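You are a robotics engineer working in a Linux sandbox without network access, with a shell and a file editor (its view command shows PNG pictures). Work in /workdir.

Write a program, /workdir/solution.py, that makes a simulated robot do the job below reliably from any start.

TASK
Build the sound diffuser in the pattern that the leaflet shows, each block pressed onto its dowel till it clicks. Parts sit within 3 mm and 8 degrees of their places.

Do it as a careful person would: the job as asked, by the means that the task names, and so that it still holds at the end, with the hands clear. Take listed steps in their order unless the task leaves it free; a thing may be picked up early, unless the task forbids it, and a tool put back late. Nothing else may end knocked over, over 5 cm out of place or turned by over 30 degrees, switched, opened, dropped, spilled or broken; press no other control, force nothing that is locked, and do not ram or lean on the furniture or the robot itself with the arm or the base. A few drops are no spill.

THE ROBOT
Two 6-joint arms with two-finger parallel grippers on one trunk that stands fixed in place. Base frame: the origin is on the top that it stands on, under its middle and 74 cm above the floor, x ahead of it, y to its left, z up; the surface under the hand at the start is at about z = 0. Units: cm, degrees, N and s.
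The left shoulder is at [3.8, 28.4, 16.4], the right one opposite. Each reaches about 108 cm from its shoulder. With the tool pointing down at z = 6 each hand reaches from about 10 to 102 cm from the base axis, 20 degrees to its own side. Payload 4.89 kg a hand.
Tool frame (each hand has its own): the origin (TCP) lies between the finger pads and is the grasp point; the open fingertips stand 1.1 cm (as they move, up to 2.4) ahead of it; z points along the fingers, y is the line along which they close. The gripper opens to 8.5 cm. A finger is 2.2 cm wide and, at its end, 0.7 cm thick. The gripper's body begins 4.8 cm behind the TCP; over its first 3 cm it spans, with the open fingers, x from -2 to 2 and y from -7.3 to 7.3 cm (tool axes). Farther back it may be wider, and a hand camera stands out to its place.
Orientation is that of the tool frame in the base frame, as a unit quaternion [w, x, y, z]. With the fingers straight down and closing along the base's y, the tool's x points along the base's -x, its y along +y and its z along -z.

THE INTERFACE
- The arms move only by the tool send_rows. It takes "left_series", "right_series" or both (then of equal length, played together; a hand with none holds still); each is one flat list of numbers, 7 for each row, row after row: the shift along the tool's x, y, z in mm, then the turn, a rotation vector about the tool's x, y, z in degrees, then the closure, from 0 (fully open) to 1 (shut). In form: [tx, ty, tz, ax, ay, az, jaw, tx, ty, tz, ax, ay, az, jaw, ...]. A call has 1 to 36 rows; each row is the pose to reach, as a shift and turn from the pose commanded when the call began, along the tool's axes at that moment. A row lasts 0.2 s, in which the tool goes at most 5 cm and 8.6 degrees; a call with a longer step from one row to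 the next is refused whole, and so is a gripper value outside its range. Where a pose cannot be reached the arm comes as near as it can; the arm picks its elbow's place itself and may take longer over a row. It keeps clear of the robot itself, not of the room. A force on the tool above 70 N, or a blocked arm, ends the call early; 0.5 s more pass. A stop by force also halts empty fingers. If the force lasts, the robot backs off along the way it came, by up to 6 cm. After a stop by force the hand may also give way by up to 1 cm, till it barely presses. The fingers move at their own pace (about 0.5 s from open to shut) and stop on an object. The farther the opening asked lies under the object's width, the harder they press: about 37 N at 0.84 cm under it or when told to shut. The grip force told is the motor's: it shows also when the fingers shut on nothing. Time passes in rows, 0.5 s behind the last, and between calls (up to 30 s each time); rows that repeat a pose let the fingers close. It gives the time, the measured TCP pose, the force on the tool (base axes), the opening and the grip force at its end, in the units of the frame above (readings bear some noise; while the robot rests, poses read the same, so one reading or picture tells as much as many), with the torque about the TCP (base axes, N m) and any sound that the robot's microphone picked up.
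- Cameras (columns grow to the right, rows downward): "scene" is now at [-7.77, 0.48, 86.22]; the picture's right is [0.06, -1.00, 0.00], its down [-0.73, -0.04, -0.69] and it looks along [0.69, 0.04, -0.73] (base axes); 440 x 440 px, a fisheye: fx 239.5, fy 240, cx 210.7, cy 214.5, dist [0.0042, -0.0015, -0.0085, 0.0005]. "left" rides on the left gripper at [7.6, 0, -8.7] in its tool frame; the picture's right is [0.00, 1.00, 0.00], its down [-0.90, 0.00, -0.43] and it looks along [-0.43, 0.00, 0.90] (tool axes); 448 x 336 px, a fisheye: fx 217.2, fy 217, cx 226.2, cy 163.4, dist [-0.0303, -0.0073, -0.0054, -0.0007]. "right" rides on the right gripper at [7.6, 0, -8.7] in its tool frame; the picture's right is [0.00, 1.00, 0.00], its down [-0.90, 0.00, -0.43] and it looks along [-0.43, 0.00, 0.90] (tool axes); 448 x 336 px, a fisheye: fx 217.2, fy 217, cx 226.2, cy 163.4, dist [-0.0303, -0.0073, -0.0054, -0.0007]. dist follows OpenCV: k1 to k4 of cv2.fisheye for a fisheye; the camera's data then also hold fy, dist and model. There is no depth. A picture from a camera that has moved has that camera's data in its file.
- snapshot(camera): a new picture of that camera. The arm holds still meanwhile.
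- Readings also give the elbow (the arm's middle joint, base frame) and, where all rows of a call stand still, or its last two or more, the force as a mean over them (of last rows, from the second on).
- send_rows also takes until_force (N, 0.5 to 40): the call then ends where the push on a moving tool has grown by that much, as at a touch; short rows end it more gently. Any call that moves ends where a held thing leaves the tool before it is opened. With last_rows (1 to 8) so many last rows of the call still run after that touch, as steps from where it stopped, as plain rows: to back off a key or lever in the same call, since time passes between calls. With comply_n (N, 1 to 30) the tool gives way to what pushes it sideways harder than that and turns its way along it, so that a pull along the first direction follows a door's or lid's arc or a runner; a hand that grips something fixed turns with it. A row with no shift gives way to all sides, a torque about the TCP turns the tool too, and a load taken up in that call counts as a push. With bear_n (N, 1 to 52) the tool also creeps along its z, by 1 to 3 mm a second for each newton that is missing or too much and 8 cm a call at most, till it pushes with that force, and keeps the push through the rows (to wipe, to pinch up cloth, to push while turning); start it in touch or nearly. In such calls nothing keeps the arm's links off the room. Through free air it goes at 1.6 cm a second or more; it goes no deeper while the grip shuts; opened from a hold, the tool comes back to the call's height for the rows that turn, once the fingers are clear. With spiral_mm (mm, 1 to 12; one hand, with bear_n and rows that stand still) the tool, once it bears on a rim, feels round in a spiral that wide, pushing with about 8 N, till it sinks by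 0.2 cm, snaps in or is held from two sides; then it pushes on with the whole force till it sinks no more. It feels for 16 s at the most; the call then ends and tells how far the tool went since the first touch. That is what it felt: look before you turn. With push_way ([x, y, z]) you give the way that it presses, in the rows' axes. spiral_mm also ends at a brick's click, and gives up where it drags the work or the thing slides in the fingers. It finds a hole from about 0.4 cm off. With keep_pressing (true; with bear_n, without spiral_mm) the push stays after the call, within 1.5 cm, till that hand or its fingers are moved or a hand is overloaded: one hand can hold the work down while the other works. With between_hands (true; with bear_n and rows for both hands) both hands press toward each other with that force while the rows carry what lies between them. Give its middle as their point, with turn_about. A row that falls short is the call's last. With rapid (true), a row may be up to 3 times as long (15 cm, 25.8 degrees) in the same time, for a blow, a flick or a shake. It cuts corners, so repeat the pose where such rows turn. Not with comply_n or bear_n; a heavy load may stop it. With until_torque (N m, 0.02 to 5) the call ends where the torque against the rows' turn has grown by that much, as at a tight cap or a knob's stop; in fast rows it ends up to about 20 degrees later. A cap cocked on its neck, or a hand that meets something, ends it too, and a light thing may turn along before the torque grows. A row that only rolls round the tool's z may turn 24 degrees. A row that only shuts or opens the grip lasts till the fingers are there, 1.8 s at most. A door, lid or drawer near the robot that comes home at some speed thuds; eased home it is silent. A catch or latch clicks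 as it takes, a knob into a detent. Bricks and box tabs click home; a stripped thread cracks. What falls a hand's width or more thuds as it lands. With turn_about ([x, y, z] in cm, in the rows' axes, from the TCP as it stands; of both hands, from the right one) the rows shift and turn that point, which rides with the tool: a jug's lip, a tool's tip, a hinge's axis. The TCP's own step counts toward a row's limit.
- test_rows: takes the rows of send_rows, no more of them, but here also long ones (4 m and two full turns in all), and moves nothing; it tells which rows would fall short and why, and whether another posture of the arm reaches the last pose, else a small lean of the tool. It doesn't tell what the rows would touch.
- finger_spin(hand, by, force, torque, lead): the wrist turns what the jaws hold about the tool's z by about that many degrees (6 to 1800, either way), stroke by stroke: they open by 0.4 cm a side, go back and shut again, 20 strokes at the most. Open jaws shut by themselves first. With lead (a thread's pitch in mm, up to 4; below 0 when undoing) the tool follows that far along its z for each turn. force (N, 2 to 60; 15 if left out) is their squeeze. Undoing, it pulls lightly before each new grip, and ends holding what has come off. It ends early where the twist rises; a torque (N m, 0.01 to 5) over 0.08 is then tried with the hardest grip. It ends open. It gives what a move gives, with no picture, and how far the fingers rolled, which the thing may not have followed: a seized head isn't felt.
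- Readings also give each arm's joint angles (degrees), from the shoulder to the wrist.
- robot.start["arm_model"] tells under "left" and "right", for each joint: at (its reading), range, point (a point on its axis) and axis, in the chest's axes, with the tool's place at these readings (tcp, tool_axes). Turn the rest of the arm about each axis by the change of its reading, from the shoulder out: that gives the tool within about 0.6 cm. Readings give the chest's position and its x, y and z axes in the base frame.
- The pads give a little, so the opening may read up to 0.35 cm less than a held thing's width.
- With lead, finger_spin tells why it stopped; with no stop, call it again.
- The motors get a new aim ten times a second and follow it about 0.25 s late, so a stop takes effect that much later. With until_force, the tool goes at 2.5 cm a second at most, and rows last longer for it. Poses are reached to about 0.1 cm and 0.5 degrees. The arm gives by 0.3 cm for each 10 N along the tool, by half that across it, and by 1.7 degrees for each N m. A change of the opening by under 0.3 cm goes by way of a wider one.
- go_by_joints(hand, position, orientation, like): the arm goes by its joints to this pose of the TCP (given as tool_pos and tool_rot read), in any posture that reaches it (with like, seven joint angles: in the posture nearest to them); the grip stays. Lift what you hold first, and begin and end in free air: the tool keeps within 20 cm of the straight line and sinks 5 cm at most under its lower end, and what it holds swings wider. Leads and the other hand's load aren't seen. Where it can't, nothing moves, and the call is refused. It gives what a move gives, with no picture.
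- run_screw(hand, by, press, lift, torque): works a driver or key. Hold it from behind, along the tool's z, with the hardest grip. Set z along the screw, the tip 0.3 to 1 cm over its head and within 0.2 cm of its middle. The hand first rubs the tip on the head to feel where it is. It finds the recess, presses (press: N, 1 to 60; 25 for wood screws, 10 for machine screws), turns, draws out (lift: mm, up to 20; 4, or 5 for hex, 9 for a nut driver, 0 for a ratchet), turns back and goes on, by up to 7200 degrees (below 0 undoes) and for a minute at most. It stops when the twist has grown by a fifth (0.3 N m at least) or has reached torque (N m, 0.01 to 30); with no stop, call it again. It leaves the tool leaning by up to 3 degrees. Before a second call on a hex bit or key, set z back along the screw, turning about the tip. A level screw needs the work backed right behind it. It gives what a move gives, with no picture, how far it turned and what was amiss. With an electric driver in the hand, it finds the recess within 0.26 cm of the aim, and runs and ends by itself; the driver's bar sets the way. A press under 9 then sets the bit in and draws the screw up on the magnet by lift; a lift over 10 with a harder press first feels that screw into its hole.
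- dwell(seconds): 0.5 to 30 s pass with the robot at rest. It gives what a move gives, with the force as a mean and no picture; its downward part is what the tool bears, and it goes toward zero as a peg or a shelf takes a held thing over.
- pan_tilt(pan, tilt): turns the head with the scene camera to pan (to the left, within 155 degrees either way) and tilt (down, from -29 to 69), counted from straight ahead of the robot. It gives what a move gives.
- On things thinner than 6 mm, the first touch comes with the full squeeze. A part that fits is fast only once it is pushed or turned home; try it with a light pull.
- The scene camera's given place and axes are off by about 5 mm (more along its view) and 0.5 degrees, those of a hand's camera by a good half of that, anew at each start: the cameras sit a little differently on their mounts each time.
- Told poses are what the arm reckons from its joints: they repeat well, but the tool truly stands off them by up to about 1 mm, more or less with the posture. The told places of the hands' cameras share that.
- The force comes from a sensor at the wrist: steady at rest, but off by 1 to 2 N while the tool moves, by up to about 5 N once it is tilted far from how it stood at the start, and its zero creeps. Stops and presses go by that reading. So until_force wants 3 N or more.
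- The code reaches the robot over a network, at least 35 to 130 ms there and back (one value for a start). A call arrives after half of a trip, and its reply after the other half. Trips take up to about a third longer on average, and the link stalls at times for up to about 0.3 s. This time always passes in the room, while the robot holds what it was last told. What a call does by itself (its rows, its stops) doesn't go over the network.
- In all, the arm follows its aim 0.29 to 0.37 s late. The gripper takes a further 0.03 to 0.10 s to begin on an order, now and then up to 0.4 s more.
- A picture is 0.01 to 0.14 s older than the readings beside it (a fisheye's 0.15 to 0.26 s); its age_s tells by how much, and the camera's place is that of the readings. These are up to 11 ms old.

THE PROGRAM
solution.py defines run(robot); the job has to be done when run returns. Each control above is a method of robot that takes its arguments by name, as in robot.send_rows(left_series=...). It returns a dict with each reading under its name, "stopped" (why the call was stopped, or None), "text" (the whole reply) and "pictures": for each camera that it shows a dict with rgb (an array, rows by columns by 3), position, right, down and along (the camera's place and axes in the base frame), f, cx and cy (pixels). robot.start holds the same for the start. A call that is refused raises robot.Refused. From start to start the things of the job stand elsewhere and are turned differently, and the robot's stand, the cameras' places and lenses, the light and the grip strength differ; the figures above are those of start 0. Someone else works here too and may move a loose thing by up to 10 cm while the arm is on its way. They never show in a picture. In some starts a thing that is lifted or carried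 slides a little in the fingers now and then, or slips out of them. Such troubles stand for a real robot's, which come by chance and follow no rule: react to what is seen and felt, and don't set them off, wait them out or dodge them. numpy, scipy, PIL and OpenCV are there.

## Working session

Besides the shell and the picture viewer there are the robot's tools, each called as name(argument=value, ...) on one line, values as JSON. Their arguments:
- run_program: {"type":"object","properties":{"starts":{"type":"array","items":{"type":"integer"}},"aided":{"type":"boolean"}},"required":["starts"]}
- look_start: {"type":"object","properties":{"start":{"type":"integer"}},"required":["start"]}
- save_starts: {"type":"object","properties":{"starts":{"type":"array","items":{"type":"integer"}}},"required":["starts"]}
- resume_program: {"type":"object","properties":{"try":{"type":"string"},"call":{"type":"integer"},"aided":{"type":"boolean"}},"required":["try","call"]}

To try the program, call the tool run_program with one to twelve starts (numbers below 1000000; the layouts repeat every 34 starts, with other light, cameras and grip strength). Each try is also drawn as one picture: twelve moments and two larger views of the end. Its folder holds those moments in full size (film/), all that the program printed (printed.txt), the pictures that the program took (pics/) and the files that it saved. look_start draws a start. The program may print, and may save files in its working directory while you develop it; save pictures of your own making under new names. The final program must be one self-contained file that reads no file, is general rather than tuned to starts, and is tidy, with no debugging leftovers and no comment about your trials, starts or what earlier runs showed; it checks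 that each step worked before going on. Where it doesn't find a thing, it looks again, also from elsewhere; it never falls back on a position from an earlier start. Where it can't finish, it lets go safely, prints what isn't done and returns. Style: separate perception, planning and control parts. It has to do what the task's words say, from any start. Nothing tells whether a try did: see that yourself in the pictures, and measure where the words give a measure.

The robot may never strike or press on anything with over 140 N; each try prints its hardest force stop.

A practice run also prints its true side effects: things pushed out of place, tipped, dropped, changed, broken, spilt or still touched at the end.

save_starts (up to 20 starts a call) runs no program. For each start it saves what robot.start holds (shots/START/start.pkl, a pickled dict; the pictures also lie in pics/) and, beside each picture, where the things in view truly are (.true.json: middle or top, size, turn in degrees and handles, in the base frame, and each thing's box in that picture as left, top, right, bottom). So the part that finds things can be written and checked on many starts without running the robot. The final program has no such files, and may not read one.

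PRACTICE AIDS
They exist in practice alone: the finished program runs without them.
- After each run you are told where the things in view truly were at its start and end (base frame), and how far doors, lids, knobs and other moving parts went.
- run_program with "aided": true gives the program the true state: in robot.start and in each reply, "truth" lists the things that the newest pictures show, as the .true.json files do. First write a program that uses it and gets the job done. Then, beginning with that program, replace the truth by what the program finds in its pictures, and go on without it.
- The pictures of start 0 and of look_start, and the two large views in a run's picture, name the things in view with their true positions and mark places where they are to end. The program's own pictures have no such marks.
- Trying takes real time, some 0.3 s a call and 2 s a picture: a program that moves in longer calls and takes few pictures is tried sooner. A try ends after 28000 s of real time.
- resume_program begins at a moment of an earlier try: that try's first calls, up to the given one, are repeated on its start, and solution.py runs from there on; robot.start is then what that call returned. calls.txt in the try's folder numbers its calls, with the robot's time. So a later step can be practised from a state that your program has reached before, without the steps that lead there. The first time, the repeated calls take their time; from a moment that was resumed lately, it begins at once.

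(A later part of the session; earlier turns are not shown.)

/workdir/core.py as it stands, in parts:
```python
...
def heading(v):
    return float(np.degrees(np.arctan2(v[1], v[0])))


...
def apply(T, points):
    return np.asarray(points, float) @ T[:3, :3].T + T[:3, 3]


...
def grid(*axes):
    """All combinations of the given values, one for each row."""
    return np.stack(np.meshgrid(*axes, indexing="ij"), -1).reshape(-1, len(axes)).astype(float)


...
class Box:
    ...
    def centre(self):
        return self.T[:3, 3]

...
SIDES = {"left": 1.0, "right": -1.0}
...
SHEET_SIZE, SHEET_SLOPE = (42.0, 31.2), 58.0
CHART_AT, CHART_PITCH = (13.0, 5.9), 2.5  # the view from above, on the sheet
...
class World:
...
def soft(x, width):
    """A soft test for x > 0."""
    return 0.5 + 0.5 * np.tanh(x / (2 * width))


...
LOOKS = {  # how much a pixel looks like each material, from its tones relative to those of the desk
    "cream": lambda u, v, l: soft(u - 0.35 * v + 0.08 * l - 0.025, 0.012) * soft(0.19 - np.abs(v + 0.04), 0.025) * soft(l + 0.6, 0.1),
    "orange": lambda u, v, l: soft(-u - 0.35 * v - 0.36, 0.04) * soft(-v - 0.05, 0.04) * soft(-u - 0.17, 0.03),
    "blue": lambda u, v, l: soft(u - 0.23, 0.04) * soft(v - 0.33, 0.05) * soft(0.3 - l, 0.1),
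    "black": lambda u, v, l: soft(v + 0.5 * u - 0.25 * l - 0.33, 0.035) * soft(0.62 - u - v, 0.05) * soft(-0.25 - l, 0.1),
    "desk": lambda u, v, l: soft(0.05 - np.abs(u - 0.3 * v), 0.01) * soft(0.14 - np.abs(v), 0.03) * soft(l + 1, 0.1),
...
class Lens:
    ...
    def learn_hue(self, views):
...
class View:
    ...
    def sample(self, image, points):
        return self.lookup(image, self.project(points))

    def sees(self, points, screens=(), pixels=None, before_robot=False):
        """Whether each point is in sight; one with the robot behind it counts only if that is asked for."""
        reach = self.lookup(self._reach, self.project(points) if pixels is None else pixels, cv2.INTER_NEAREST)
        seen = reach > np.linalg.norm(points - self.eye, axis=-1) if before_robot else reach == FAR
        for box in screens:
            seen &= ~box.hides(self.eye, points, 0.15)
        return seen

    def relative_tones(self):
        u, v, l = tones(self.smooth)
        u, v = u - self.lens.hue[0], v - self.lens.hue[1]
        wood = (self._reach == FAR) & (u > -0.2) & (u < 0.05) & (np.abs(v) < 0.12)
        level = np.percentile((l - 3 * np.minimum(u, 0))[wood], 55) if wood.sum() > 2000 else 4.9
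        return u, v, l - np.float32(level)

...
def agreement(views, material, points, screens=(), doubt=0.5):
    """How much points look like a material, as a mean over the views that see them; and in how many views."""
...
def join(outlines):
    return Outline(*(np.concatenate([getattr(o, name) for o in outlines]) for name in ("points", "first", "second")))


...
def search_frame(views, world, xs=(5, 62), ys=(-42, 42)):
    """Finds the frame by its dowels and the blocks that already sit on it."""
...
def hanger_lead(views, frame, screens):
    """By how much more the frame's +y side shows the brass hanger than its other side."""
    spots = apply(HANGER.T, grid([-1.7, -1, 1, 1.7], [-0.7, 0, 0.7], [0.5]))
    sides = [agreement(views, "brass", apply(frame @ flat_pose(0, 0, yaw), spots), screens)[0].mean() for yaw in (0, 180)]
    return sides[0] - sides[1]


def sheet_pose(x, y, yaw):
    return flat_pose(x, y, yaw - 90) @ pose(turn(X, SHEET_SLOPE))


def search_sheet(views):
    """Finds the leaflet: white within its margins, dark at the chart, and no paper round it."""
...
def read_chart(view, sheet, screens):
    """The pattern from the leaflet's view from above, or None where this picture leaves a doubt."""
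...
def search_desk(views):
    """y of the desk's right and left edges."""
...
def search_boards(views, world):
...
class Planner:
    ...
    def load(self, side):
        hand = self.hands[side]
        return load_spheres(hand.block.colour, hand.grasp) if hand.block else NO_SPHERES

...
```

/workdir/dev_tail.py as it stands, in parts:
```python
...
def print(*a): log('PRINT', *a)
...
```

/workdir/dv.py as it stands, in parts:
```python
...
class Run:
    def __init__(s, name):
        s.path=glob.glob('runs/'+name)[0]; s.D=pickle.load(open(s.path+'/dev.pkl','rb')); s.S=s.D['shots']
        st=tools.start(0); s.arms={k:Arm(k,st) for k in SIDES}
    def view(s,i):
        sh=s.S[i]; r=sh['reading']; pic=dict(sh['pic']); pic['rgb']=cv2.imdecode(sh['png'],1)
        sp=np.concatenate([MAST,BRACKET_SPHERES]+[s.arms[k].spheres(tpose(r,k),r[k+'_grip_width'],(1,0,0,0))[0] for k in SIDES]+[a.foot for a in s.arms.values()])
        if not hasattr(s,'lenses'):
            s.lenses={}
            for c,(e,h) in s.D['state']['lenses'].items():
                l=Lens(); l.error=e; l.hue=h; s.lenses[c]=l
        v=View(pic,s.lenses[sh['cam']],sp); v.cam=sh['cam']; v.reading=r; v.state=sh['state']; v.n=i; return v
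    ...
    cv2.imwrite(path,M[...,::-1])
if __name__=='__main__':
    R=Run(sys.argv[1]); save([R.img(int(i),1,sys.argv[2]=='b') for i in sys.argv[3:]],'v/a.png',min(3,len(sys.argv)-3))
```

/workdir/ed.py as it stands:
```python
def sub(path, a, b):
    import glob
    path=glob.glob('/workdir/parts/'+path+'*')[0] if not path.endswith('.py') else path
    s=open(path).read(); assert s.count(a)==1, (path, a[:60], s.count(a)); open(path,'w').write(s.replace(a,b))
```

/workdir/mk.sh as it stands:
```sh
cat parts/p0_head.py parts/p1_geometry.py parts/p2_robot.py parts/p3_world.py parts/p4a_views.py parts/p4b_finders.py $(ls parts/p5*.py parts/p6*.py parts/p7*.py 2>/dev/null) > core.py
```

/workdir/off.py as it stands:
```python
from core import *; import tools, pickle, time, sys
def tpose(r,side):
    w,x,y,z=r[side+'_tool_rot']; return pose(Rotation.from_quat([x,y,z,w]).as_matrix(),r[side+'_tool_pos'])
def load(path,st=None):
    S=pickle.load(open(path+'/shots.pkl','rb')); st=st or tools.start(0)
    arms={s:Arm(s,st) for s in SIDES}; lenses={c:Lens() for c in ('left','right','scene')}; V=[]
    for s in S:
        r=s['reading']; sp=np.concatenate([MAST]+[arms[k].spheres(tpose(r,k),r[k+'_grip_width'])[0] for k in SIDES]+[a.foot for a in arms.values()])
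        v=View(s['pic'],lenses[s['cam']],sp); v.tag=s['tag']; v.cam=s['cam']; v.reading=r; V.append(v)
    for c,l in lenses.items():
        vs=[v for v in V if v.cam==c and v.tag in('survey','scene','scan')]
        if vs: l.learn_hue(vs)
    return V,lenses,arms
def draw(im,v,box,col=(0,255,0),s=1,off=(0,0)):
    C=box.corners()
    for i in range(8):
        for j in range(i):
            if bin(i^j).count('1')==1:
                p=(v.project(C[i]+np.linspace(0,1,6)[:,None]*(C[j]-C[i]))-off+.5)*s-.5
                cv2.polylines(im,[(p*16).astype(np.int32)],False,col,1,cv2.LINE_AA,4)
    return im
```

View /workdir/v/a.png

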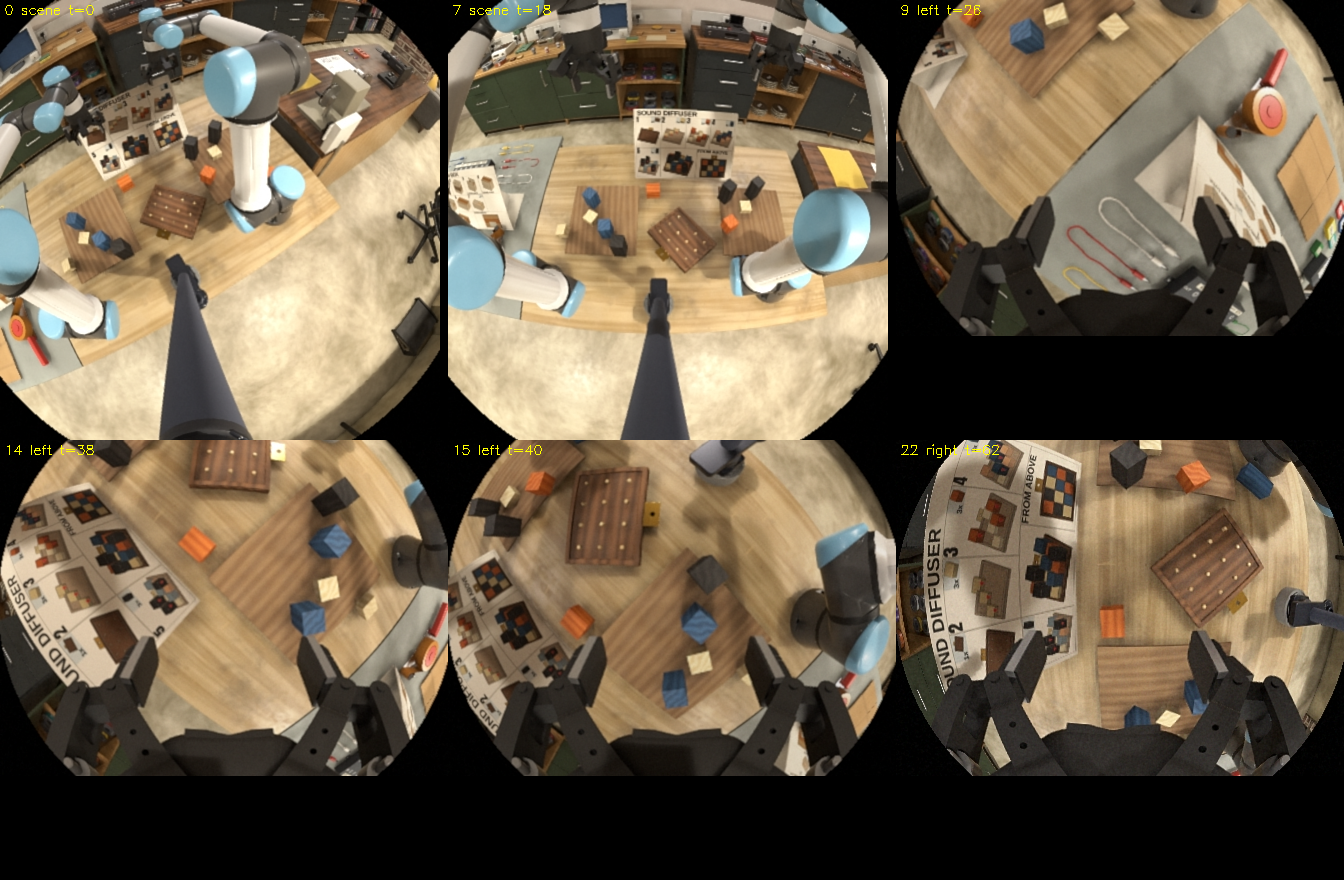

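```bash
cd /workdir; cat parts/p4b_finders.py
```

```text
# ======================================================================================
# Perception: finding the things
# ======================================================================================
FLAT = (30, 30, 1e-3, 1e-3, 1e-3, 30)  # freedom of a thing that stands flat on the desk
LOOSE = (3, 3, 2, 25, 25, 25)
MOUNT_SPREAD = np.array([0.3, 0.3, 0.5, 0.005, 0.005, 0.005])  # how far a hand camera may sit off its told place


def plane(xs, ys, z):
    return grid(xs, ys, [z]).reshape(len(xs), len(ys), 3)


def frame_parts(world):
    parts = [(Outline.of_box(Box(pose(p=(0, 0, RIM_TOP / 2)), FRAME_SIZE), 1.2, top_only=True), None)]
    for colour in COLOURS:
        boxes = [Box(seat(cell, c), block_size(c)) for cell, c in world.placed.items() if c == colour]
        if boxes:
            parts.append((join([Outline.of_box(box, 0.7, top_only=True) for box in boxes]), colour))
    free = [Outline.of_dowel(cell) for cell in CELLS if cell not in world.placed]
    return parts + ([(join(free), "dowel")] if free else [])


def join(outlines):
    return Outline(*(np.concatenate([getattr(o, name) for o in outlines]) for name in ("points", "first", "second")))


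class Shrunk(Box):
    """A box that doesn't hide its own edges."""

    def hides(self, eye, points, grow=0.0):
        return super().hides(eye, points + 0.35 * unit(eye - points), -0.03)


def fit_frame(views, world, T, reaches, others=()):
    def screens(frame):
        return [Shrunk(box.T, 2 * box.half) for box in world.placed_boxes(frame)] + world.loose + list(others)

    return fit_pose(views, frame_parts(world), T, FLAT, reaches, screens)


def calibrate_lenses(views, world):
    """Finds how the cameras sit from pictures of the bare frame; gives the frame's pose, or None if they disagree."""
    marks = np.concatenate([[(*PITCH * cell_offset(cell), DOWEL_EDGE) for cell in CELLS],
                            CORNERS[1::2] * FRAME_SIZE * (0.5, 0.5, 1)])
    sightings = []
    for view in views:
        if view.sees(apply(world.frame, marks)).mean() > 0.7:
            fit = max((fit_pose([view], frame_parts(world), world.frame @ pose(p=start), (3, 3, 1.5, 1.5, 1.5, 10),
                                (0.6, 0.45, 0.3, 0.2, 0.15)) for start in (0 * X, *0.6 * compass(6))), key=lambda fit: fit.support)
            seen = marks[view.sees(apply(fit.T, marks))]
            if fit.support > 0.6:
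                sightings.append((view, seen, view.project(apply(fit.T, seen))))
    lenses = list(dict.fromkeys(view.lens for view in views))
    if any(sum(view.lens is lens for view, _, _ in sightings) < 2 for lens in lenses):
        return None

    def misfits(unknowns):
        for lens, error in zip(lenses, unknowns[3:].reshape(-1, 6)):
            lens.error = error * MOUNT_SPREAD
        frame = world.frame @ flat_pose(*unknowns[:3])
        pixels = [(view.project(apply(frame, seen)) - found).ravel() for view, seen, found in sightings]
        return np.concatenate([np.concatenate(pixels) / 0.7, unknowns[3:]])

    best = least_squares(misfits, np.zeros(3 + 6 * len(lenses)), loss="soft_l1").x
    if np.sqrt(np.mean(misfits(best) ** 2)) < 1.5:
        return world.frame @ flat_pose(*best[:3])
    misfits(0 * best)
    return None


def track_frame(view, world, others=()):
    """The frame's pose from one picture, or None where it isn't about where it was."""
    fit = fit_frame([view], world, world.frame, (0.6, 0.45, 0.3, 0.2, 0.15), others)
    rivals = [fit_frame([view], world, fit.T @ pose(p=PITCH * way), (0.15,), others).support for way in compass(4)]
    return fit.T if fit.count > 40 and fit.support > max(0.5, *rivals) and gap(fit.T, world.frame)[0] < 1.5 else None


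def search_frame(views, world, xs=(5, 62), ys=(-42, 42)):
    """Finds the frame by its dowels and the blocks that already sit on it."""
    step = 0.3
    xs, ys = np.arange(xs[0] - 10, xs[1] + 10, step), np.arange(ys[0] - 10, ys[1] + 10, step)
    maps = {None: ndimage.gaussian_filter(ndimage.maximum_filter(
        agreement(views, "dowel", plane(xs, ys, DOWEL_EDGE))[0], 2), 0.7)}
    maps[None] -= ndimage.uniform_filter(maps[None], 9)
    for colour in set(world.placed.values()):
        top = agreement(views, colour, plane(xs, ys, PLATE_TOP + HEIGHTS[colour]))[0]
        maps[colour] = ndimage.uniform_filter(top, 15) - 0.5 * ndimage.uniform_filter(top, 25)
    border, found = int(10 / step), []
    for yaw in np.arange(0, 360 if world.placed else 180, 2.0):
        score = 0
        for cell in CELLS:
            i, j = border + np.round(turn(Z, yaw)[:2, :2] @ cell_offset(cell) * PITCH / step).astype(int)
            score = score + maps[world.placed.get(cell)][i:i + len(xs) - 2 * border, j:j + len(ys) - 2 * border]
        i, j = np.unravel_index(score.argmax(), score.shape)
        found.append((score[i, j], xs[border + i], ys[border + j], yaw))
    T = flat_pose(*max(found)[1:])
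    near = best_views(views, T[:3, 3] + 3 * Z, [], 8)
    fit = fit_frame(near, world, T, (0.6, 0.5, 0.4, 0.3))
    if not world.placed and hanger_lead(views, fit.T, world.loose) < 0:
        fit.T = fit.T @ flat_pose(0, 0, 180)
    return fit


def hanger_lead(views, frame, screens):
    """By how much more the frame's +y side shows the brass hanger than its other side."""
    spots = apply(HANGER.T, grid([-1.7, -1, 1, 1.7], [-0.7, 0, 0.7], [0.5]))
    sides = [agreement(views, "brass", apply(frame @ flat_pose(0, 0, yaw), spots), screens)[0].mean() for yaw in (0, 180)]
    return sides[0] - sides[1]


def sheet_pose(x, y, yaw):
    return flat_pose(x, y, yaw - 90) @ pose(turn(X, SHEET_SLOPE))


def search_sheet(views):
    """Finds the leaflet: white within its margins, dark at the chart, and no paper round it."""
    width, length = SHEET_SIZE
    side, rising = width / 2, np.linspace(1, length - 1, 8)
    white = np.concatenate([grid([-side + 0.8, side - 0.8], rising, [0]), grid(np.linspace(-19, 19, 9), [0.7, 13.6], [0])])
    dark = np.concatenate([grid([-side - 1.2, side + 1.2], rising[:4], [0]), grid(np.linspace(-19, 19, 9), [-1.2], [0]),
                           grid(CHART_AT[0] + np.array([-4, 0, 4]), CHART_AT[1] + np.array([-3, 0, 3]), [0])])
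    best = np.array([55.0, 0.0, 0.0])
    for steps, counts in (((1.5, 1.5, 5), (10, 26, 3)), ((0.4, 0.4, 1), (4, 4, 4))):
        trials = best + grid(*[step * np.arange(-n, n + 1) for step, n in zip(steps, counts)])
        poses = np.array([sheet_pose(0, 0, yaw) for yaw in np.unique(trials[:, 2])])
        turned = poses[np.unique(trials[:, 2], return_inverse=True)[1], :3, :3]
        points = np.concatenate([white, dark]) @ np.swapaxes(turned, 1, 2) + (trials * (1, 1, 0))[:, None]
        paper = agreement(views, "paper", points)[0]
        score = paper[:, :len(white)].mean(1) - paper[:, len(white):].mean(1)
        best = trials[score.argmax()]
    return sheet_pose(*best) if score.max() > 0.3 else None


def read_chart(view, sheet, screens):
    """The pattern from the leaflet's view from above, or None where this picture leaves a doubt."""
    middles = np.array([(*CHART_PITCH * cell_offset(cell), 0) for cell in CELLS])
    half = CHART_PITCH * np.array([2, 1.5]) + 0.6
    border = np.concatenate([grid(np.linspace(-0.9, 0.9, 8) * half[0], [-half[1], half[1]], [0]),
                             grid([-half[0], half[0]], np.linspace(-0.9, 0.9, 6) * half[1], [0])])
    outward = 0.4 * np.sign(border) * np.isclose(np.abs(border), (*half, 1))
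    places = grid(CHART_AT[0] + np.arange(-1.6, 1.7, 0.15), CHART_AT[1] + np.arange(-1.6, 1.7, 0.15), [0])[:, None]

    def colours(points):
        return view.sample(view.smooth, apply(sheet, points))

    contrast = tones(colours(places + border + outward))[2] - tones(colours(places + border - outward))[2]
    place = places[np.minimum(contrast, 1).mean(1).argmax()]
    patches = place + middles[:, None] + grid([-0.5, 0, 0.5], [-0.5, 0, 0.5], [0])
    if np.minimum(contrast, 1).mean(1).max() < 0.6 or view.sees(apply(sheet, patches), screens).mean(1).min() < 1:
        return None
    paper = np.median(colours(place + border + 1.5 * outward), 0)
    u, v, l = (a - b for a, b in zip(tones(np.median(colours(patches), 1)), tones(paper)))
    names = np.where(u < -0.3, "orange", np.where(u + v > 0.3, "blue", np.where(l > np.median(l[np.abs(u) < 0.15]), "cream", "black")))
    if any((names == colour).sum() != EACH for colour in COLOURS) or l[names == "cream"].min() < l[names == "black"].max() + 0.2:
        return None
    hanger = grid([-0.8, 0.8], half[1] + np.array([0.5, 1.1]), [0])
    upper, lower = (tones(colours(place + way * hanger))[1].mean() for way in (1, -1))
    return dict(zip(CELLS, (str(name) for name in (names if upper < lower else names[::-1]))))


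def search_desk(views):
    """y of the desk's right and left edges."""
    ys = np.arange(-90, 90, 0.5)
    points = plane(np.arange(10, 70, 1.5), ys, 0)
    wood = np.median(agreement(views, "desk", points, doubt=0.05)[0] + agreement(views, "board", points, doubt=0.05)[0], 0)
    inside = np.clip(wood, 0, 0.7) - 0.35
    span = int(DESK_WIDTH / 0.5)
    first = int(np.convolve(inside, np.ones(span), "valid").argmax())
    return ys[first], ys[first] + DESK_WIDTH


def search_boards(views, world):
    xs, ys = np.arange(0, 75, 0.5), np.arange(-75, 75, 0.5)
    points = plane(xs, ys, BOARD_SIZE[2])
    evidence = agreement(views, "board", points)[0] - agreement(views, "desk", points)[0]
    evidence[(world.frame_boxes()[0].distance(points) < 0.5) | (points[..., 1] < world.desk[0])] = -0.5
    local, boards = plane(np.arange(-24, 24.1, 0.5), np.arange(-24, 24.1, 0.5), 0), []
    for _ in range(2):
        found = []
        for yaw in np.arange(-90, 90, 3.0):
            kernel = Box(flat_pose(0, 0, yaw), (*BOARD_SIZE[:2], 9)).distance(local) < 0
            score = cv2.filter2D(evidence, -1, kernel / kernel.sum(), borderType=cv2.BORDER_CONSTANT)
            i, j = np.unravel_index(score.argmax(), score.shape)
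            found.append((score[i, j], xs[i], ys[j], yaw))
        if max(found)[0] > 0.15:
            boards.append(Box(flat_pose(*max(found)[1:], BOARD_SIZE[2] / 2), BOARD_SIZE))
            evidence[boards[-1].distance(points) < 1] = -0.5
    return boards


@functools.lru_cache(maxsize=None)
def resting_turns(colour):
    """Ways in which a block may stand, lie or lean."""
    turns = [turn(Z, yaw) for yaw in range(0, 90, 10)]
    turns += [turn(Z, way) @ turn(X, 18) @ turn(Z, yaw) for way in range(0, 360, 45) for yaw in range(0, 90, 22)]
    turns += [turn(Z, yaw) @ turn(X, pitch) @ turn(Z, roll) for yaw in range(0, 180, 12)
              for pitch, roll in ((90, 0), (90, 18), (90, -18), (74, 0), (106, 0), (56, 0), (124, 0))]
    return np.array(turns)


def settled(block, world):
    """A fitted pose made level, and set on the desk or a board, where it nearly is so."""
    R = block.T[:3, :3]
    up = R[:, np.abs(R[2]).argmax()]
    up = up * np.sign(up[2])
    if angle_between(up, Z) > 3.5:
        return block.T
    T = pose(turn_onto(up, Z) @ R, block.centre)
    lowest = Box(T, 2 * block.half).corners()[:, 2].min()
    floor = BOARD_SIZE[2] if world.board_edge(block.centre) < 0.5 else 0.0
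    return shifted(T, (floor - lowest) * Z) if abs(floor - lowest) < 0.45 else T


def steadiness(colour, T, supports):
    """1 for a pose in which a block is borne on all sides, less where it would hover, fall over or sink in."""
    outline = apply(T, block_outline(colour, 1.1).points)
    gaps = np.min([outline[:, 2]] + [box.distance(outline) for box in supports], axis=0)
    borne = (outline[gaps < 0.55] - T[:3, 3]) @ compass(8).T
    if gaps.min() < -0.7:
        return 0.72 if gaps.min() > -1.2 else 0.4
    return 1.0 if borne.max(0, initial=-9).min() > -0.3 else 0.72


def block_fill(views, colour, T, screens):
    """Share of a block's visible faces that has its colour, and how much of them is seen."""
    normals = np.repeat(np.concatenate([np.eye(3), -np.eye(3)]), 8, axis=0)
    spots = np.where(normals != 0, normals, np.tile(0.6 * CORNERS, (6, 1))) * np.array(block_size(colour)) / 2
    points, normals = apply(T, spots), normals @ T[:3, :3].T
    total, seen, whole = 0.0, 1e-3, 1e-2
    for view in views:
        facing = -(unit(points - view.eye) * normals).sum(-1)
        weight = counted_faces(colour, [normals], [facing - 0.2])[0] * facing
        whole += weight.sum()
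        weight = weight * view.sees(points, screens, before_robot=colour in UNLIKE_ROBOT)
        total, seen = total + weight @ view.sample(view.looks(colour), points), seen + weight.sum()
    return total / seen, seen / whole


def fit_block(views, colour, T, screens, reaches=(1.0, 0.7, 0.5, 0.35, 0.25), spacing=1.1, freedom=LOOSE):
    fit = fit_pose(views, [(block_outline(colour, spacing), colour)], T, freedom, reaches, screens)
    fit.support *= min(1.0, block_fill(views, colour, fit.T, screens)[0] / 0.6) * min(1.0, fit.count / 16)
    if colour == "cream":
        fit.support *= np.clip(silhouette_score(views, colour, fit.T[None], screens)[0] / 0.3, 0, 1)
    return fit


def likeliest(fits, colour, supports):
    return max(fits, key=lambda fit: fit.support * steadiness(colour, fit.T, supports))


def refit_block(views, colour, T, screens, supports):
    """Fits a block from a pose that is nearly right; the squat ones may rest on another face than was thought."""
    turns = [np.eye(3)] + ([turn(X, 90), turn(Y, 90)] if abs(HEIGHTS[colour] - WIDTH) < 2 else [])
    reaches, plumb = (0.8, 0.6, 0.4, 0.3, 0.25), np.abs(T[2, :3]) > 0.99999
    fits = [fit_block(views, colour, T @ pose(R), screens, reaches, 0.7) for R in turns]
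    fits[0].support += 0.02
    if plumb.any():  # one that rested level most likely still does
        fits.append(fit_block(views, colour, T, screens, reaches, 0.7, np.where([*plumb, *~plumb], 0.2, LOOSE)))
        fits[-1].support += 0.06
    return likeliest(fits, colour, supports)


def locate_block(views, colour, point, screens, supports):
    """The best pose for a block of this colour round a point."""
    turns = resting_turns(colour)
    rise = np.abs(turns[:, 2]) @ (np.array(block_size(colour)) / 2)
    floor = max(0.0, point[2] - 3.6)
    poses = np.tile(np.eye(4), (len(turns), 1, 1))
    poses[:, :3, :3], poses[:, :2, 3], poses[:, 2, 3] = turns, point[:2], rise + floor + 0.4
    for step, keep in ((1.3, 40), (0.6, 14), (0.3, 6)):
        moves = np.concatenate([grid([-step, 0, step], [-step, 0, step], [0]), grid([0], [0], [-0.5, 0.6])])
        trials = np.repeat(poses[:, None], len(moves), 1)
        trials[..., :3, 3] += moves
        scores = silhouette_score(views[:5], colour, trials.reshape(-1, 4, 4), screens).reshape(len(poses), -1)
        order = np.argsort(-scores.max(1))[:keep]
        poses = trials[order, scores.argmax(1)[order]]
        if scores.max() < 0.12:
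            return Fit(poses[0], 0.0, 0)
    if colour == "cream":
        upright = [flat_pose(*xy, yaw, floor + 2) for xy in (poses[0, :2, 3], point[:2]) for yaw in (0, 30, 60)]
        poses = np.concatenate([poses[:4], upright])
    fit = likeliest([fit_block(views, colour, T, screens) for T in poses], colour, supports)
    return refit_block(views, colour, fit.T, screens, supports) if fit.support > 0.2 else fit


def could_rest(block, world, screens):
    """Whether a block may truly be there: on the desk or on something, and inside nothing."""
    things = screens + world.frame_boxes() + world.leaflet_boxes()[1:]
    core, lowest = apply(block.T, 0.5 * CORNERS * block.half), block.corners()[:, 2].min()
    outline = apply(block.T, block_outline(block.colour, 1.1).points)
    borne = lowest < BOARD_SIZE[2] + 0.9 or any(box.distance(outline).min() < 0.7 for box in things)
    return (borne and lowest > -0.9 and world.on_desk(block.centre, -0.5)
            and all(box.distance(core).min() > 0 for box in things))


def colour_peaks(views, world, colour, region):
    """Places where the views agree on a block's colour, best first."""
    xs, ys = (np.arange(*span, 0.75) for span in region)
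    layers = [(xs, ys, 3.5)]
    if world.frame is not None:
        over_frame = [axis[np.abs(axis - middle) < 15] for axis, middle in zip((xs, ys), world.frame[:2, 3])]
        tallest = max((HEIGHTS[placed] for placed in world.placed.values()), default=1.2)
        layers += [(*over_frame, z) for z in np.arange(6, tallest + 6, 2.5) if min(map(len, over_frame))]
    peaks = []
    for layer in layers:
        points = plane(*layer)
        filled = agreement(views, colour, points, world.leaflet_boxes()[:1])[0]
        score = ndimage.uniform_filter(filled, 4) - (0.7 * ndimage.uniform_filter(filled, 14) if colour == "cream" else 0)
        score = ndimage.gaussian_filter(score, 1.2) * world.on_desk(points, 0.5)
        for box in world.screens() + world.leaflet_boxes()[1:]:
            score[box.distance(points) < 0.8] = 0
        high = (score == ndimage.maximum_filter(score, 5)) & (score > (0.1 if colour == "cream" else 0.3))
        peaks += [(value - 0.01 * point[2], *point) for value, point in zip(score[high], points[high])]
    return [np.array(peak[1:]) for peak in sorted(peaks, reverse=True)]


def search_blocks(views, world, colour, fixtures, region=((3, 80), (-76, 76))):
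    """Blocks of one colour besides those that the world knows, best first; fixtures are the robot's fixed spheres."""
    def clear_of_robot(point):
        return (np.linalg.norm(fixtures[:, :3] - point, axis=1) > fixtures[:, 3] + 1.5).all()

    found = []
    for point in list(filter(clear_of_robot, colour_peaks(views, world, colour, region)))[:9]:
        screens = world.screens() + found
        near = best_views(views, point, screens, 7)
        if near and all(block.distance(point) > 0.8 for block in found):
            supports = screens + world.boards + world.frame_boxes()
            fit = locate_block(near, colour, point, screens, supports)
            block = Block(colour, fit.T, fit.support * steadiness(colour, fit.T, supports) * min(1, 0.4 + 0.3 * len(near)), near)
            if fit.support > 0.42 and clear_of_robot(block.centre) and could_rest(block, world, screens):
                block.T = settled(block, world)
                if block.T[2, 2] < 0:
                    block.turn_ends()
                found.append(block)
    return sorted(found, key=lambda block: -block.support)


def shows_edges(view, block, screens):
    """Whether a picture shows a block's edges at its place, whatever the shade does to its colour."""
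    fit = fit_pose([view], [(block_outline(block.colour, 0.7), block.colour)], block.T, LOOSE, (0.5, 0.3, 0.25), screens)
    return fit.count >= 24 and fit.support > 0.8 and gap(fit.T, block.T)[0] < 0.5


def seems_gone(view, block, screens):
    """Whether a picture shows the block's place well, but not the block."""
    fill, seen = block_fill([view], block.colour, block.T, screens)
    if seen < 0.7 or np.linalg.norm(view.eye - block.centre) > 36 or angle_between(view.eye - block.centre, Z) > 50:
        return False
    fit = fit_block([view], block.colour, block.T, screens, (0.7, 0.5, 0.3))
    misfit = fit.count >= 16 and (fit.support < 0.3 or gap(fit.T, block.T)[0] > 1.3)
    return (fill < 0.2 or misfit) and not shows_edges(view, block, screens)


def hole_contrast(view, block, end, screens):
    """By how much the middle of an end face (+1 or -1) is darker than the ring round it; None if not seen well."""
    face = block.T @ pose(p=(0, 0, end * block.half[2]))
    ring = compass(12)
    middles = grid(np.arange(-0.3, 0.31, 0.1), np.arange(-0.3, 0.31, 0.1), [0])[:, None]
    to_eye = view.eye - face[:3, 3]
    if (angle_between(to_eye, end * face[:3, 2]) > 58 or np.linalg.norm(to_eye) > 27
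            or not view.sees(apply(face, ring), screens).all()):
        return None
    light = np.log(view.smooth.mean(-1) + 4)
    inner, outer = (view.sample(light, apply(face, middles + radius * ring)) for radius in (0.22, 0.85))
    return float((np.percentile(outer, 20, axis=1) - inner.mean(1)).max())


def fit_held(view, colour, T):
    """Fits the block in the fingers, where it can only slide along the pads or swing about the line between them."""
    def fit_from(start, swing, reaches):
        return fit_pose([view], [(block_outline(colour, 0.35), colour)], start, (0.6, 0.06, 0.6, 0.6, swing, 0.6), reaches)

    best = fit_from(T, 0.6, (0.35, 0.25, 0.15, 0.1))
    for swing, pitches, lead in ((0.6, [0], 0.02), (6, [-14, 0, 14], 0.1)):
        if best.support < 0.8:
            fits = [fit_from(T @ pose(turn(Y, pitch), (x, 0, z)), swing, (0.8, 0.6, 0.4, 0.25, 0.15, 0.1))
                    for x, z, pitch in grid([-0.7, 0, 0.7], [-1.2, -0.4, 0.4], pitches)]
            rivals = [fit for fit in fits if fit.support > best.support + lead and fit.count > 0.7 * best.count
                      and gap(fit.T, T)[0] < 2.2]
            best = max(rivals, key=lambda fit: fit.support, default=best)
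    return best
```

```bash
cd /workdir; cat > t17.py <<'E'
from dv import *
import json,os
def sheet_score(views):
    width, length = SHEET_SIZE
    side, rising = width / 2, np.linspace(1, length - 1, 8)
    white = np.concatenate([grid([-side + 0.8, side - 0.8], rising, [0]), grid(np.linspace(-19, 19, 9), [0.7, 13.6], [0])])
    dark = np.concatenate([grid([-side - 1.2, side + 1.2], rising[:4], [0]), grid(np.linspace(-19, 19, 9), [-1.2], [0]),
                           grid(CHART_AT[0] + np.array([-4, 0, 4]), CHART_AT[1] + np.array([-3, 0, 3]), [0])])
    best = np.array([55.0, 0.0, 0.0])
    for steps, counts in (((1.5, 1.5, 5), (10, 26, 3)), ((0.4, 0.4, 1), (4, 4, 4))):
        trials = best + grid(*[step * np.arange(-n, n + 1) for step, n in zip(steps, counts)])
        poses = np.array([sheet_pose(0, 0, yaw) for yaw in np.unique(trials[:, 2])])
        turned = poses[np.unique(trials[:, 2], return_inverse=True)[1], :3, :3]
        points = np.concatenate([white, dark]) @ np.swapaxes(turned, 1, 2) + (trials * (1, 1, 0))[:, None]
        paper = agreement(views, "paper", points)[0]
        score = paper[:, :len(white)].mean(1) - paper[:, len(white):].mean(1)
        best = trials[score.argmax()]
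    return best, score.max(), white, dark
def sweep_views(R):
    idx=[i for i in range(len(R.S)) if R.S[i]['state']['frame'] is None and R.S[i]['cam']!='scene']
    first=max(i for i in range(min(12,len(R.S))) if R.S[i]['cam']=='scene')
    idx=[i for i in idx if i>first][:16]
    vs=[R.view(i) for i in idx]
    for l in R.lenses.values(): l.error=np.zeros(6); l.learn_hue([v for v in vs if v.lens is l])
    return vs
if __name__=='__main__':
  for name in sorted(glob.glob('runs/02[1-9]_*')+glob.glob('runs/030_*')):
    if not os.path.exists(name+'/dev.pkl'): continue
    R=Run(name[5:])
    if len(R.S)<24: continue
    vs=sweep_views(R); b,s,white,dark=sheet_score(vs); T=sheet_pose(*b); out=[]
    for cam in SIDES:
        rows=[]
        for v in vs:
            if v.cam==cam:
                P=apply(T,white); ok=v.sees(P); rows.append(np.stack([v.sample(t.astype(np.float32),P[ok]) for t in v.relative_tones()],1))
        out.append(np.median(np.concatenate(rows),0))
    print(name[5:],b.round(1),round(s,2),*out)
E
python3 t17.py | sort -k5 -n | awk '{print}' | python3 -c "
import sys,re
L=sys.stdin.read().splitlines()
L.sort(key=lambda l: float(re.search(r'\] ([\d.]+) \[',l).group(1)))
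print('\n'.join(L[:14])); print('...'); print('\n'.join(L[-3:])); print(len(L))"
```

```text
021_start38 [ 58.8 -12.4   0. ] 0.36 [ 0.04  0.12 -0.23] [ 0.08  0.17 -0.1 ]
021_start40 [58.  -2.6 -4. ] 0.36 [ 0.08  0.18 -0.13] [ 0.05  0.15 -0.22]
021_start39 [56.5 -8.6 -1. ] 0.38 [ 0.06  0.15 -0.17] [ 0.06  0.16 -0.08]
023_start54 [52.4 -8.3 -1. ] 0.38 [ 0.06  0.15 -0.08] [ 0.06  0.14 -0.05]
022_start48 [ 56.5 -24.7  -1. ] 0.39 [ 0.05  0.13 -0.24] [ 0.07  0.16 -0.12]
023_start66 [ 58.4 -11.2  -2. ] 0.42 [ 0.06  0.14 -0.17] [ 0.08  0.17 -0.08]
023_start55 [55.7 -1.5 -1. ] 0.43 [0.09 0.18 0.01] [ 0.05  0.15 -0.2 ]
023_start56 [56.5 -2.6  1. ] 0.43 [ 0.06  0.16 -0.16] [ 0.07  0.16 -0.17]
022_start45 [57.3  7.5 -3. ] 0.45 [0.08 0.17 0.01] [ 0.07  0.17 -0.1 ]
023_start57 [57.6 -9.  -1. ] 0.45 [ 0.08  0.17 -0.07] [ 0.06  0.15 -0.05]
023_start67 [53.1 -8.6 -2. ] 0.45 [ 0.07  0.15 -0.05] [ 0.06  0.16 -0.17]
023_start61 [57.6 -9.8  1. ] 0.46 [0.09 0.19 0.01] [ 0.07  0.15 -0.11]
021_start62 [56.5 -7.5  3. ] 0.47 [0.09 0.17 0.03] [0.08 0.17 0.07]
022_start46 [52.  -0.7 -2. ] 0.47 [0.11 0.2  0.18] [ 0.05  0.14 -0.26]
...
022_start47 [58.4  4.9  0. ] 0.57 [0.08 0.18 0.12] [ 0.07  0.18 -0.04]
022_start52 [56.5  7.5  1. ] 0.57 [0.1  0.2  0.27] [0.08 0.17 0.01]
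026_start330 [56.5  2.6  0. ] 0.65 [0.13 0.23 0.48] [0.09 0.2  0.06]
30Traceback (most recent call last):
  File "/workdir/t17.py", line 37, in <module>
    out.append(np.median(np.concatenate(rows),0))
                         ~~~~~~~~~~~~~~^^^^^^
ValueError: need at least one array to concatenate
```

```bash
cd /workdir; cat > t18.py <<'E'
from t17 import *
import core
def true_sheet(n):
    for f in glob.glob(f'shots/{n%34}/pics/*.true.json')+glob.glob(f'shots/{n%34+34}/pics/*.true.json'):
        for t in json.load(open(f)):
            if t['name']=='diffuser leaflet': return t['centre'],t['yaw']
variants={'old':LOOKS['paper'],
 'a':lambda u,v,l: soft(u+v-0.12,0.03)*soft(0.45-v,0.03)*soft(l+0.65,0.12),
 'b':lambda u,v,l: soft(v-0.08,0.025)*soft(0.45-v,0.03)*soft(l+0.65,0.12),
 'c':lambda u,v,l: soft(v-0.10,0.03)*soft(0.45-v,0.03)*soft(l+0.7,0.12),
 'd':lambda u,v,l: np.clip(v/0.18,0,1)*soft(0.45-v,0.03)*soft(l+0.7,0.12)}
res={k:[] for k in variants}
for name in sorted(glob.glob('runs/02[1-9]_*')+glob.glob('runs/030_*')):
    if not os.path.exists(name+'/dev.pkl'): continue
    R=Run(name[5:])
    if len(R.S)<24: continue
    n=int(name.split('start')[1]); ts=true_sheet(n)
    if not ts: print('no truth',n); continue
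    c,yaw=ts; yaw+=90; t=np.array(c[:2])-9.65*np.array([np.cos(np.radians(yaw)),np.sin(np.radians(yaw))])
    vs=sweep_views(R)
    for k,f in variants.items():
        LOOKS['paper']=f
        for v in vs: v._looks={}
        b,s,_,_=sheet_score(vs); res[k].append((n,s,*(b[:2]-t),b[2]-yaw))
for k,r in res.items():
    r=np.array(r); print(k,len(r),'score min/5%/med',r[:,1].min().round(2),np.percentile(r[:,1],5).round(2),np.median(r[:,1]).round(2),'bias',np.median(r[:,2:],0),'sd',r[:,2:].std(0),'max',np.abs(r[:,2:]).max(0),'worst',r[r[:,1].argmin()], r[np.abs(r[:,2:4]).max(1).argmax()])
E
time python3 t18.py
```

```text
Traceback (most recent call last):
  File "/workdir/t18.py", line 17, in <module>
    n=int(name.split('start')[1]); ts=true_sheet(n)
                                      ~~~~~~~~~~^^^
  File "/workdir/t18.py", line 6, in true_sheet
    if t['name']=='diffuser leaflet': return t['centre'],t['yaw']
       ~^^^^^^^^
TypeError: string indices must be integers, not 'str'

real	0m0.607s
user	0m0.723s
sys	0m0.080s
```

```bash
cd /workdir; sed -i "s/for t in json.load(open(f)):/for t in json.load(open(f))['things']:/" t18.py; time python3 t18.py
```

```text
old 59 score min/5%/med 0.3 0.36 0.48 bias [ 0.15 -0.24  0.  ] sd [0.22 0.29 0.58] max [0.65 0.97 1.  ] worst [103.     0.3    0.65  -0.47   0.  ] [54.    0.38  0.55 -0.97  0.  ]
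a 59 score min/5%/med 0.45 0.49 0.59 bias [ 0.05 -0.23  0.  ] sd [0.22 0.35 0.61] max [0.55 0.89 2.  ] worst [107.     0.45  -0.06  -0.24   1.  ] [102.     0.61   0.04  -0.89   1.  ]
b 59 score min/5%/med 0.46 0.48 0.58 bias [ 0.05 -0.23  0.  ] sd [0.21 0.34 0.63] max [0.55 0.89 2.  ] worst [107.     0.46  -0.06  -0.24   1.  ] [102.     0.59   0.04  -0.89   1.  ]
c 59 score min/5%/med 0.42 0.45 0.55 bias [ 0.05 -0.23  0.  ] sd [0.22 0.32 0.63] max [0.55 0.89 2.  ] worst [103.     0.42   0.25  -0.47   0.  ] [102.     0.57   0.04  -0.89   1.  ]
d 59 score min/5%/med 0.43 0.45 0.55 bias [ 0.05 -0.23  0.  ] sd [0.21 0.31 0.61] max [0.55 0.89 2.  ] worst [103.     0.43   0.25  -0.47   0.  ] [102.     0.57   0.04  -0.89   1.  ]
real	4m5.922s
user	4m5.677s
sys	0m9.225s
```

```bash
cd /workdir; grep -n '"paper"' parts/*; python3 - <<'E'
from ed import sub
sub('p4a','soft(v - 0.14, 0.025) * soft(0.45 - v, 0.03) * soft(l + 0.55, 0.12)','soft(u + v - 0.12, 0.03) * soft(0.45 - v, 0.03) * soft(l + 0.65, 0.12)')
sub('p4b','if score.max() > 0.3 else None','if score.max() > 0.2 else None')
E
./mk.sh; cat > t19.py <<'E'
from t17 import *
import core
def things(n,name):
    out=[]
    for f in glob.glob(f'shots/{n%34}/pics/*.true.json')+glob.glob(f'shots/{n%34+34}/pics/*.true.json'):
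        for t in json.load(open(f))['things']:
            if t['name']==name and t['centre'] not in [o['centre'] for o in out]: out.append(t)
    return out
names=sorted(glob.glob('runs/02[1-9]_*')+glob.glob('runs/03*_*'))
for name in names[int(sys.argv[1])::2]:
    if not os.path.exists(name+'/dev.pkl'): continue
    R=Run(name[5:])
    if len(R.S)<24: continue
    n=int(name.split('start')[1]); vs=sweep_views(R); w=World()
    w.desk,w.sheet=search_desk(vs),search_sheet(vs); fit=search_frame(vs,w); w.frame=fit.T
    tf=things(n,'diffuser frame')[0]
    idx=[i for i in range(len(R.S)) if not R.S[i]['state']['pattern'] and R.S[i]['state']['frame'] is not None]
    close=[R.view(i) for i in idx][:8]
    lead=hanger_lead(vs+close,fit.T,[])
    reads=[read_chart(v,w.sheet,[]) for v in vs+close]; good=R.D['state']['pattern'] or None
    boards=search_boards(vs+close,w); tb=things(n,'block board')
    be=[min(np.hypot(*(b.centre[:2]-t['centre'][:2])) for b in boards) if boards else 99 for t in tb]
    print(name[5:],'frame',round(fit.support,2),round((heading(fit.T[:,0])-tf['yaw']+180)%360-180),'lead',round(lead,2),'reads',sum(r is not None and r==good for r in reads),'bad',sum(r is not None and r!=good for r in reads),'desk',w.desk[0],'boards',len(boards),np.round(be,1),'lay',n%34,flush=True)
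E
(python3 t19.py 0 > a0.txt &  python3 t19.py 1 > a1.txt; wait); cat a0.txt a1.txt | awk '{print $NF, $0}' | sort -n | cut -d' ' -f2- | sed 's/_start/ /; s/frame/f/; s/boards/b/'
```

```text
parts/p4a_views.py:22:    "paper": lambda u, v, l: soft(v - 0.14, 0.025) * soft(0.45 - v, 0.03) * soft(l + 0.55, 0.12),
parts/p4b_finders.py:128:        paper = agreement(views, "paper", points)[0]
030 102 f 0.63 0 lead 0.72 reads 6 bad 0 desk -58.5 b 2 [0.5 0. ] lay 0
030 103 f 0.69 0 lead 0.56 reads 0 bad 7 desk -68.5 b 2 [0.5 0.6] lay 1
030 104 f 0.55 0 lead 0.69 reads 10 bad 0 desk -67.5 b 2 [0.7 0. ] lay 2
030 105 f 0.66 0 lead 0.65 reads 5 bad 0 desk -63.5 b 2 [0.  0.5] lay 3
021 38 f 0.8 0 lead 0.71 reads 8 bad 0 desk -73.0 b 2 [0. 0.] lay 4
030 106 f 0.46 0 lead 0.59 reads 8 bad 0 desk -73.5 b 2 [0.7 0. ] lay 4
021 39 f 0.65 0 lead 0.6 reads 5 bad 0 desk -63.0 b 2 [0.  0.4] lay 5
030 107 f 0.49 0 lead 0.65 reads 8 bad 0 desk -63.5 b 2 [0.  0.8] lay 5
021 40 f 0.58 0 lead 0.66 reads 4 bad 0 desk -63.5 b 2 [0.5 0. ] lay 6
022 41 f 0.62 0 lead 0.65 reads 3 bad 0 desk -63.0 b 2 [0.2 0.7] lay 7
021 42 f 0.52 -1 lead 0.61 reads 4 bad 0 desk -58.0 b 2 [0.5 0. ] lay 8
022 43 f 0.56 1 lead 0.62 reads 7 bad 0 desk -63.5 b 2 [0.  0.3] lay 9
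022 44 f 0.52 0 lead 0.57 reads 7 bad 0 desk -53.5 b 2 [0.5 0.6] lay 10
022 45 f 0.44 0 lead 0.52 reads 2 bad 0 desk -53.5 b 2 [0.8 0.5] lay 11
022 46 f 0.83 0 lead 0.59 reads 5 bad 0 desk -63.5 b 2 [0.3 0.5] lay 12
022 47 f 0.81 0 lead 0.63 reads 4 bad 0 desk -53.5 b 2 [0.2 0.1] lay 13
022 48 f 0.64 0 lead 0.59 reads 4 bad 0 desk -74.0 b 2 [0.5 0.6] lay 14
022 49 f 0.54 0 lead 0.71 reads 6 bad 0 desk -59.0 b 2 [0.4 0. ] lay 15
029 83 f 0.37 2 lead 0.76 reads 6 bad 0 desk -58.5 b 2 [0.4 0.5] lay 15
022 50 f 0.8 0 lead 0.7 reads 8 bad 0 desk -68.5 b 2 [0. 0.] lay 16
029 84 f 0.85 0 lead 0.61 reads 7 bad 0 desk -68.5 b 2 [0. 0.] lay 16
022 51 f 0.87 0 lead 0.7 reads 4 bad 0 desk -58.0 b 2 [0.] lay 17
029 85 f 0.49 0 lead 0.65 reads 5 bad 0 desk -58.0 b 2 [0.5] lay 17
022 52 f 0.7 1 lead 0.71 reads 6 bad 0 desk -53.5 b 2 [0.  0.2] lay 18
029 86 f 0.53 0 lead 0.67 reads 6 bad 0 desk -53.0 b 2 [0.5 0.3] lay 18
022 53 f 0.79 0 lead 0.75 reads 6 bad 0 desk -63.5 b 2 [0.7 0.6] lay 19
029 87 f 0.86 0 lead 0.71 reads 5 bad 0 desk -63.5 b 2 [0.  0.1] lay 19
023 54 f 0.45 1 lead 0.64 reads 6 bad 0 desk -73.5 b 2 [0.5 0.5] lay 20
029 88 f 0.59 0 lead 0.67 reads 5 bad 0 desk -73.5 b 2 [0.5 0. ] lay 20
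023 55 f 0.77 0 lead 0.61 reads 4 bad 0 desk -58.5 b 2 [0.5 0.5] lay 21
029 89 f 0.81 0 lead 0.71 reads 5 bad 0 desk -59.0 b 2 [0.5 0.5] lay 21
023 56 f 0.85 0 lead 0.76 reads 5 bad 0 desk -68.0 b 2 [0.2 0.4] lay 22
029 90 f 0.69 1 lead 0.68 reads 3 bad 0 desk -68.5 b 2 [0.3 0.1] lay 22
023 57 f 0.7 0 lead 0.68 reads 7 bad 0 desk -73.0 b 2 [0.5 0.8] lay 23
029 91 f 0.47 0 lead 0.69 reads 6 bad 0 desk -69.5 b 2 [0.  0.7] lay 23
026 330 f 0.57 0 lead 0.74 reads 5 bad 0 desk -53.5 b 2 [0.4 0. ] lay 24
026 58 f 0.59 0 lead 0.73 reads 4 bad 0 desk -53.5 b 2 [0.6 0.5] lay 24
028 330 f 0.54 0 lead 0.73 reads 5 bad 0 desk -53.5 b 2 [0.4 0. ] lay 24
028 466 f 0.32 -2 lead 0.76 reads 7 bad 0 desk -53.0 b 2 [0.3 0.5] lay 24
028 58 f 0.58 0 lead 0.75 reads 8 bad 0 desk -53.0 b 2 [0.3 0.5] lay 24
028 92 f 0.44 -1 lead 0.74 reads 4 bad 0 desk -53.0 b 2 [0.3 0.5] lay 24
023 59 f 0.43 1 lead 0.69 reads 8 bad 0 desk -63.0 b 2 [0.6 0.5] lay 25
029 93 f 0.56 0 lead 0.67 reads 4 bad 0 desk -63.5 b 2 [0.3 0. ] lay 25
023 60 f 0.5 0 lead 0.54 reads 6 bad 0 desk -53.0 b 2 [0.7 0.5] lay 26
029 94 f 0.73 0 lead 0.67 reads 7 bad 0 desk -53.5 b 2 [0.5 0.5] lay 26
023 61 f 0.59 0 lead 0.68 reads 7 bad 0 desk -63.0 b 2 [0.5 0.5] lay 27
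029 95 f 0.54 0 lead 0.69 reads 4 bad 2 desk -63.5 b 2 [0. 0.] lay 27
021 62 f 0.61 0 lead 0.59 reads 4 bad 0 desk -58.5 b 2 [0.5 0.2] lay 28
030 96 f 0.56 0 lead 0.71 reads 5 bad 0 desk -58.5 b 2 [0.5 0.2] lay 28
021 63 f 0.66 0 lead 0.76 reads 8 bad 0 desk -63.0 b 2 [0.  0.5] lay 29
030 97 f 0.59 0 lead 0.64 reads 6 bad 0 desk -63.5 b 2 [0.5 0. ] lay 29
023 64 f 0.41 0 lead 0.5 reads 6 bad 0 desk -54.0 b 2 [0.  0.7] lay 30
030 98 f 0.59 0 lead 0.67 reads 6 bad 0 desk -53.5 b 2 [0.  0.5] lay 30
023 65 f 0.45 0 lead 0.52 reads 8 bad 0 desk -53.5 b 2 [0.  0.5] lay 31
030 99 f 0.69 0 lead 0.56 reads 8 bad 0 desk -53.5 b 2 [0.  0.7] lay 31
023 66 f 0.49 0 lead 0.75 reads 4 bad 0 desk -68.5 b 2 [0.5] lay 32
030 100 f 0.56 0 lead 0.62 reads 5 bad 0 desk -68.5 b 2 [0.] lay 32
023 67 f 0.65 0 lead 0.73 reads 6 bad 0 desk -63.5 b 2 [0.5 0.3] lay 33
030 101 f 0.8 0 lead 0.75 reads 3 bad 0 desk -63.5 b 2 [0.  0.5] lay 33
```

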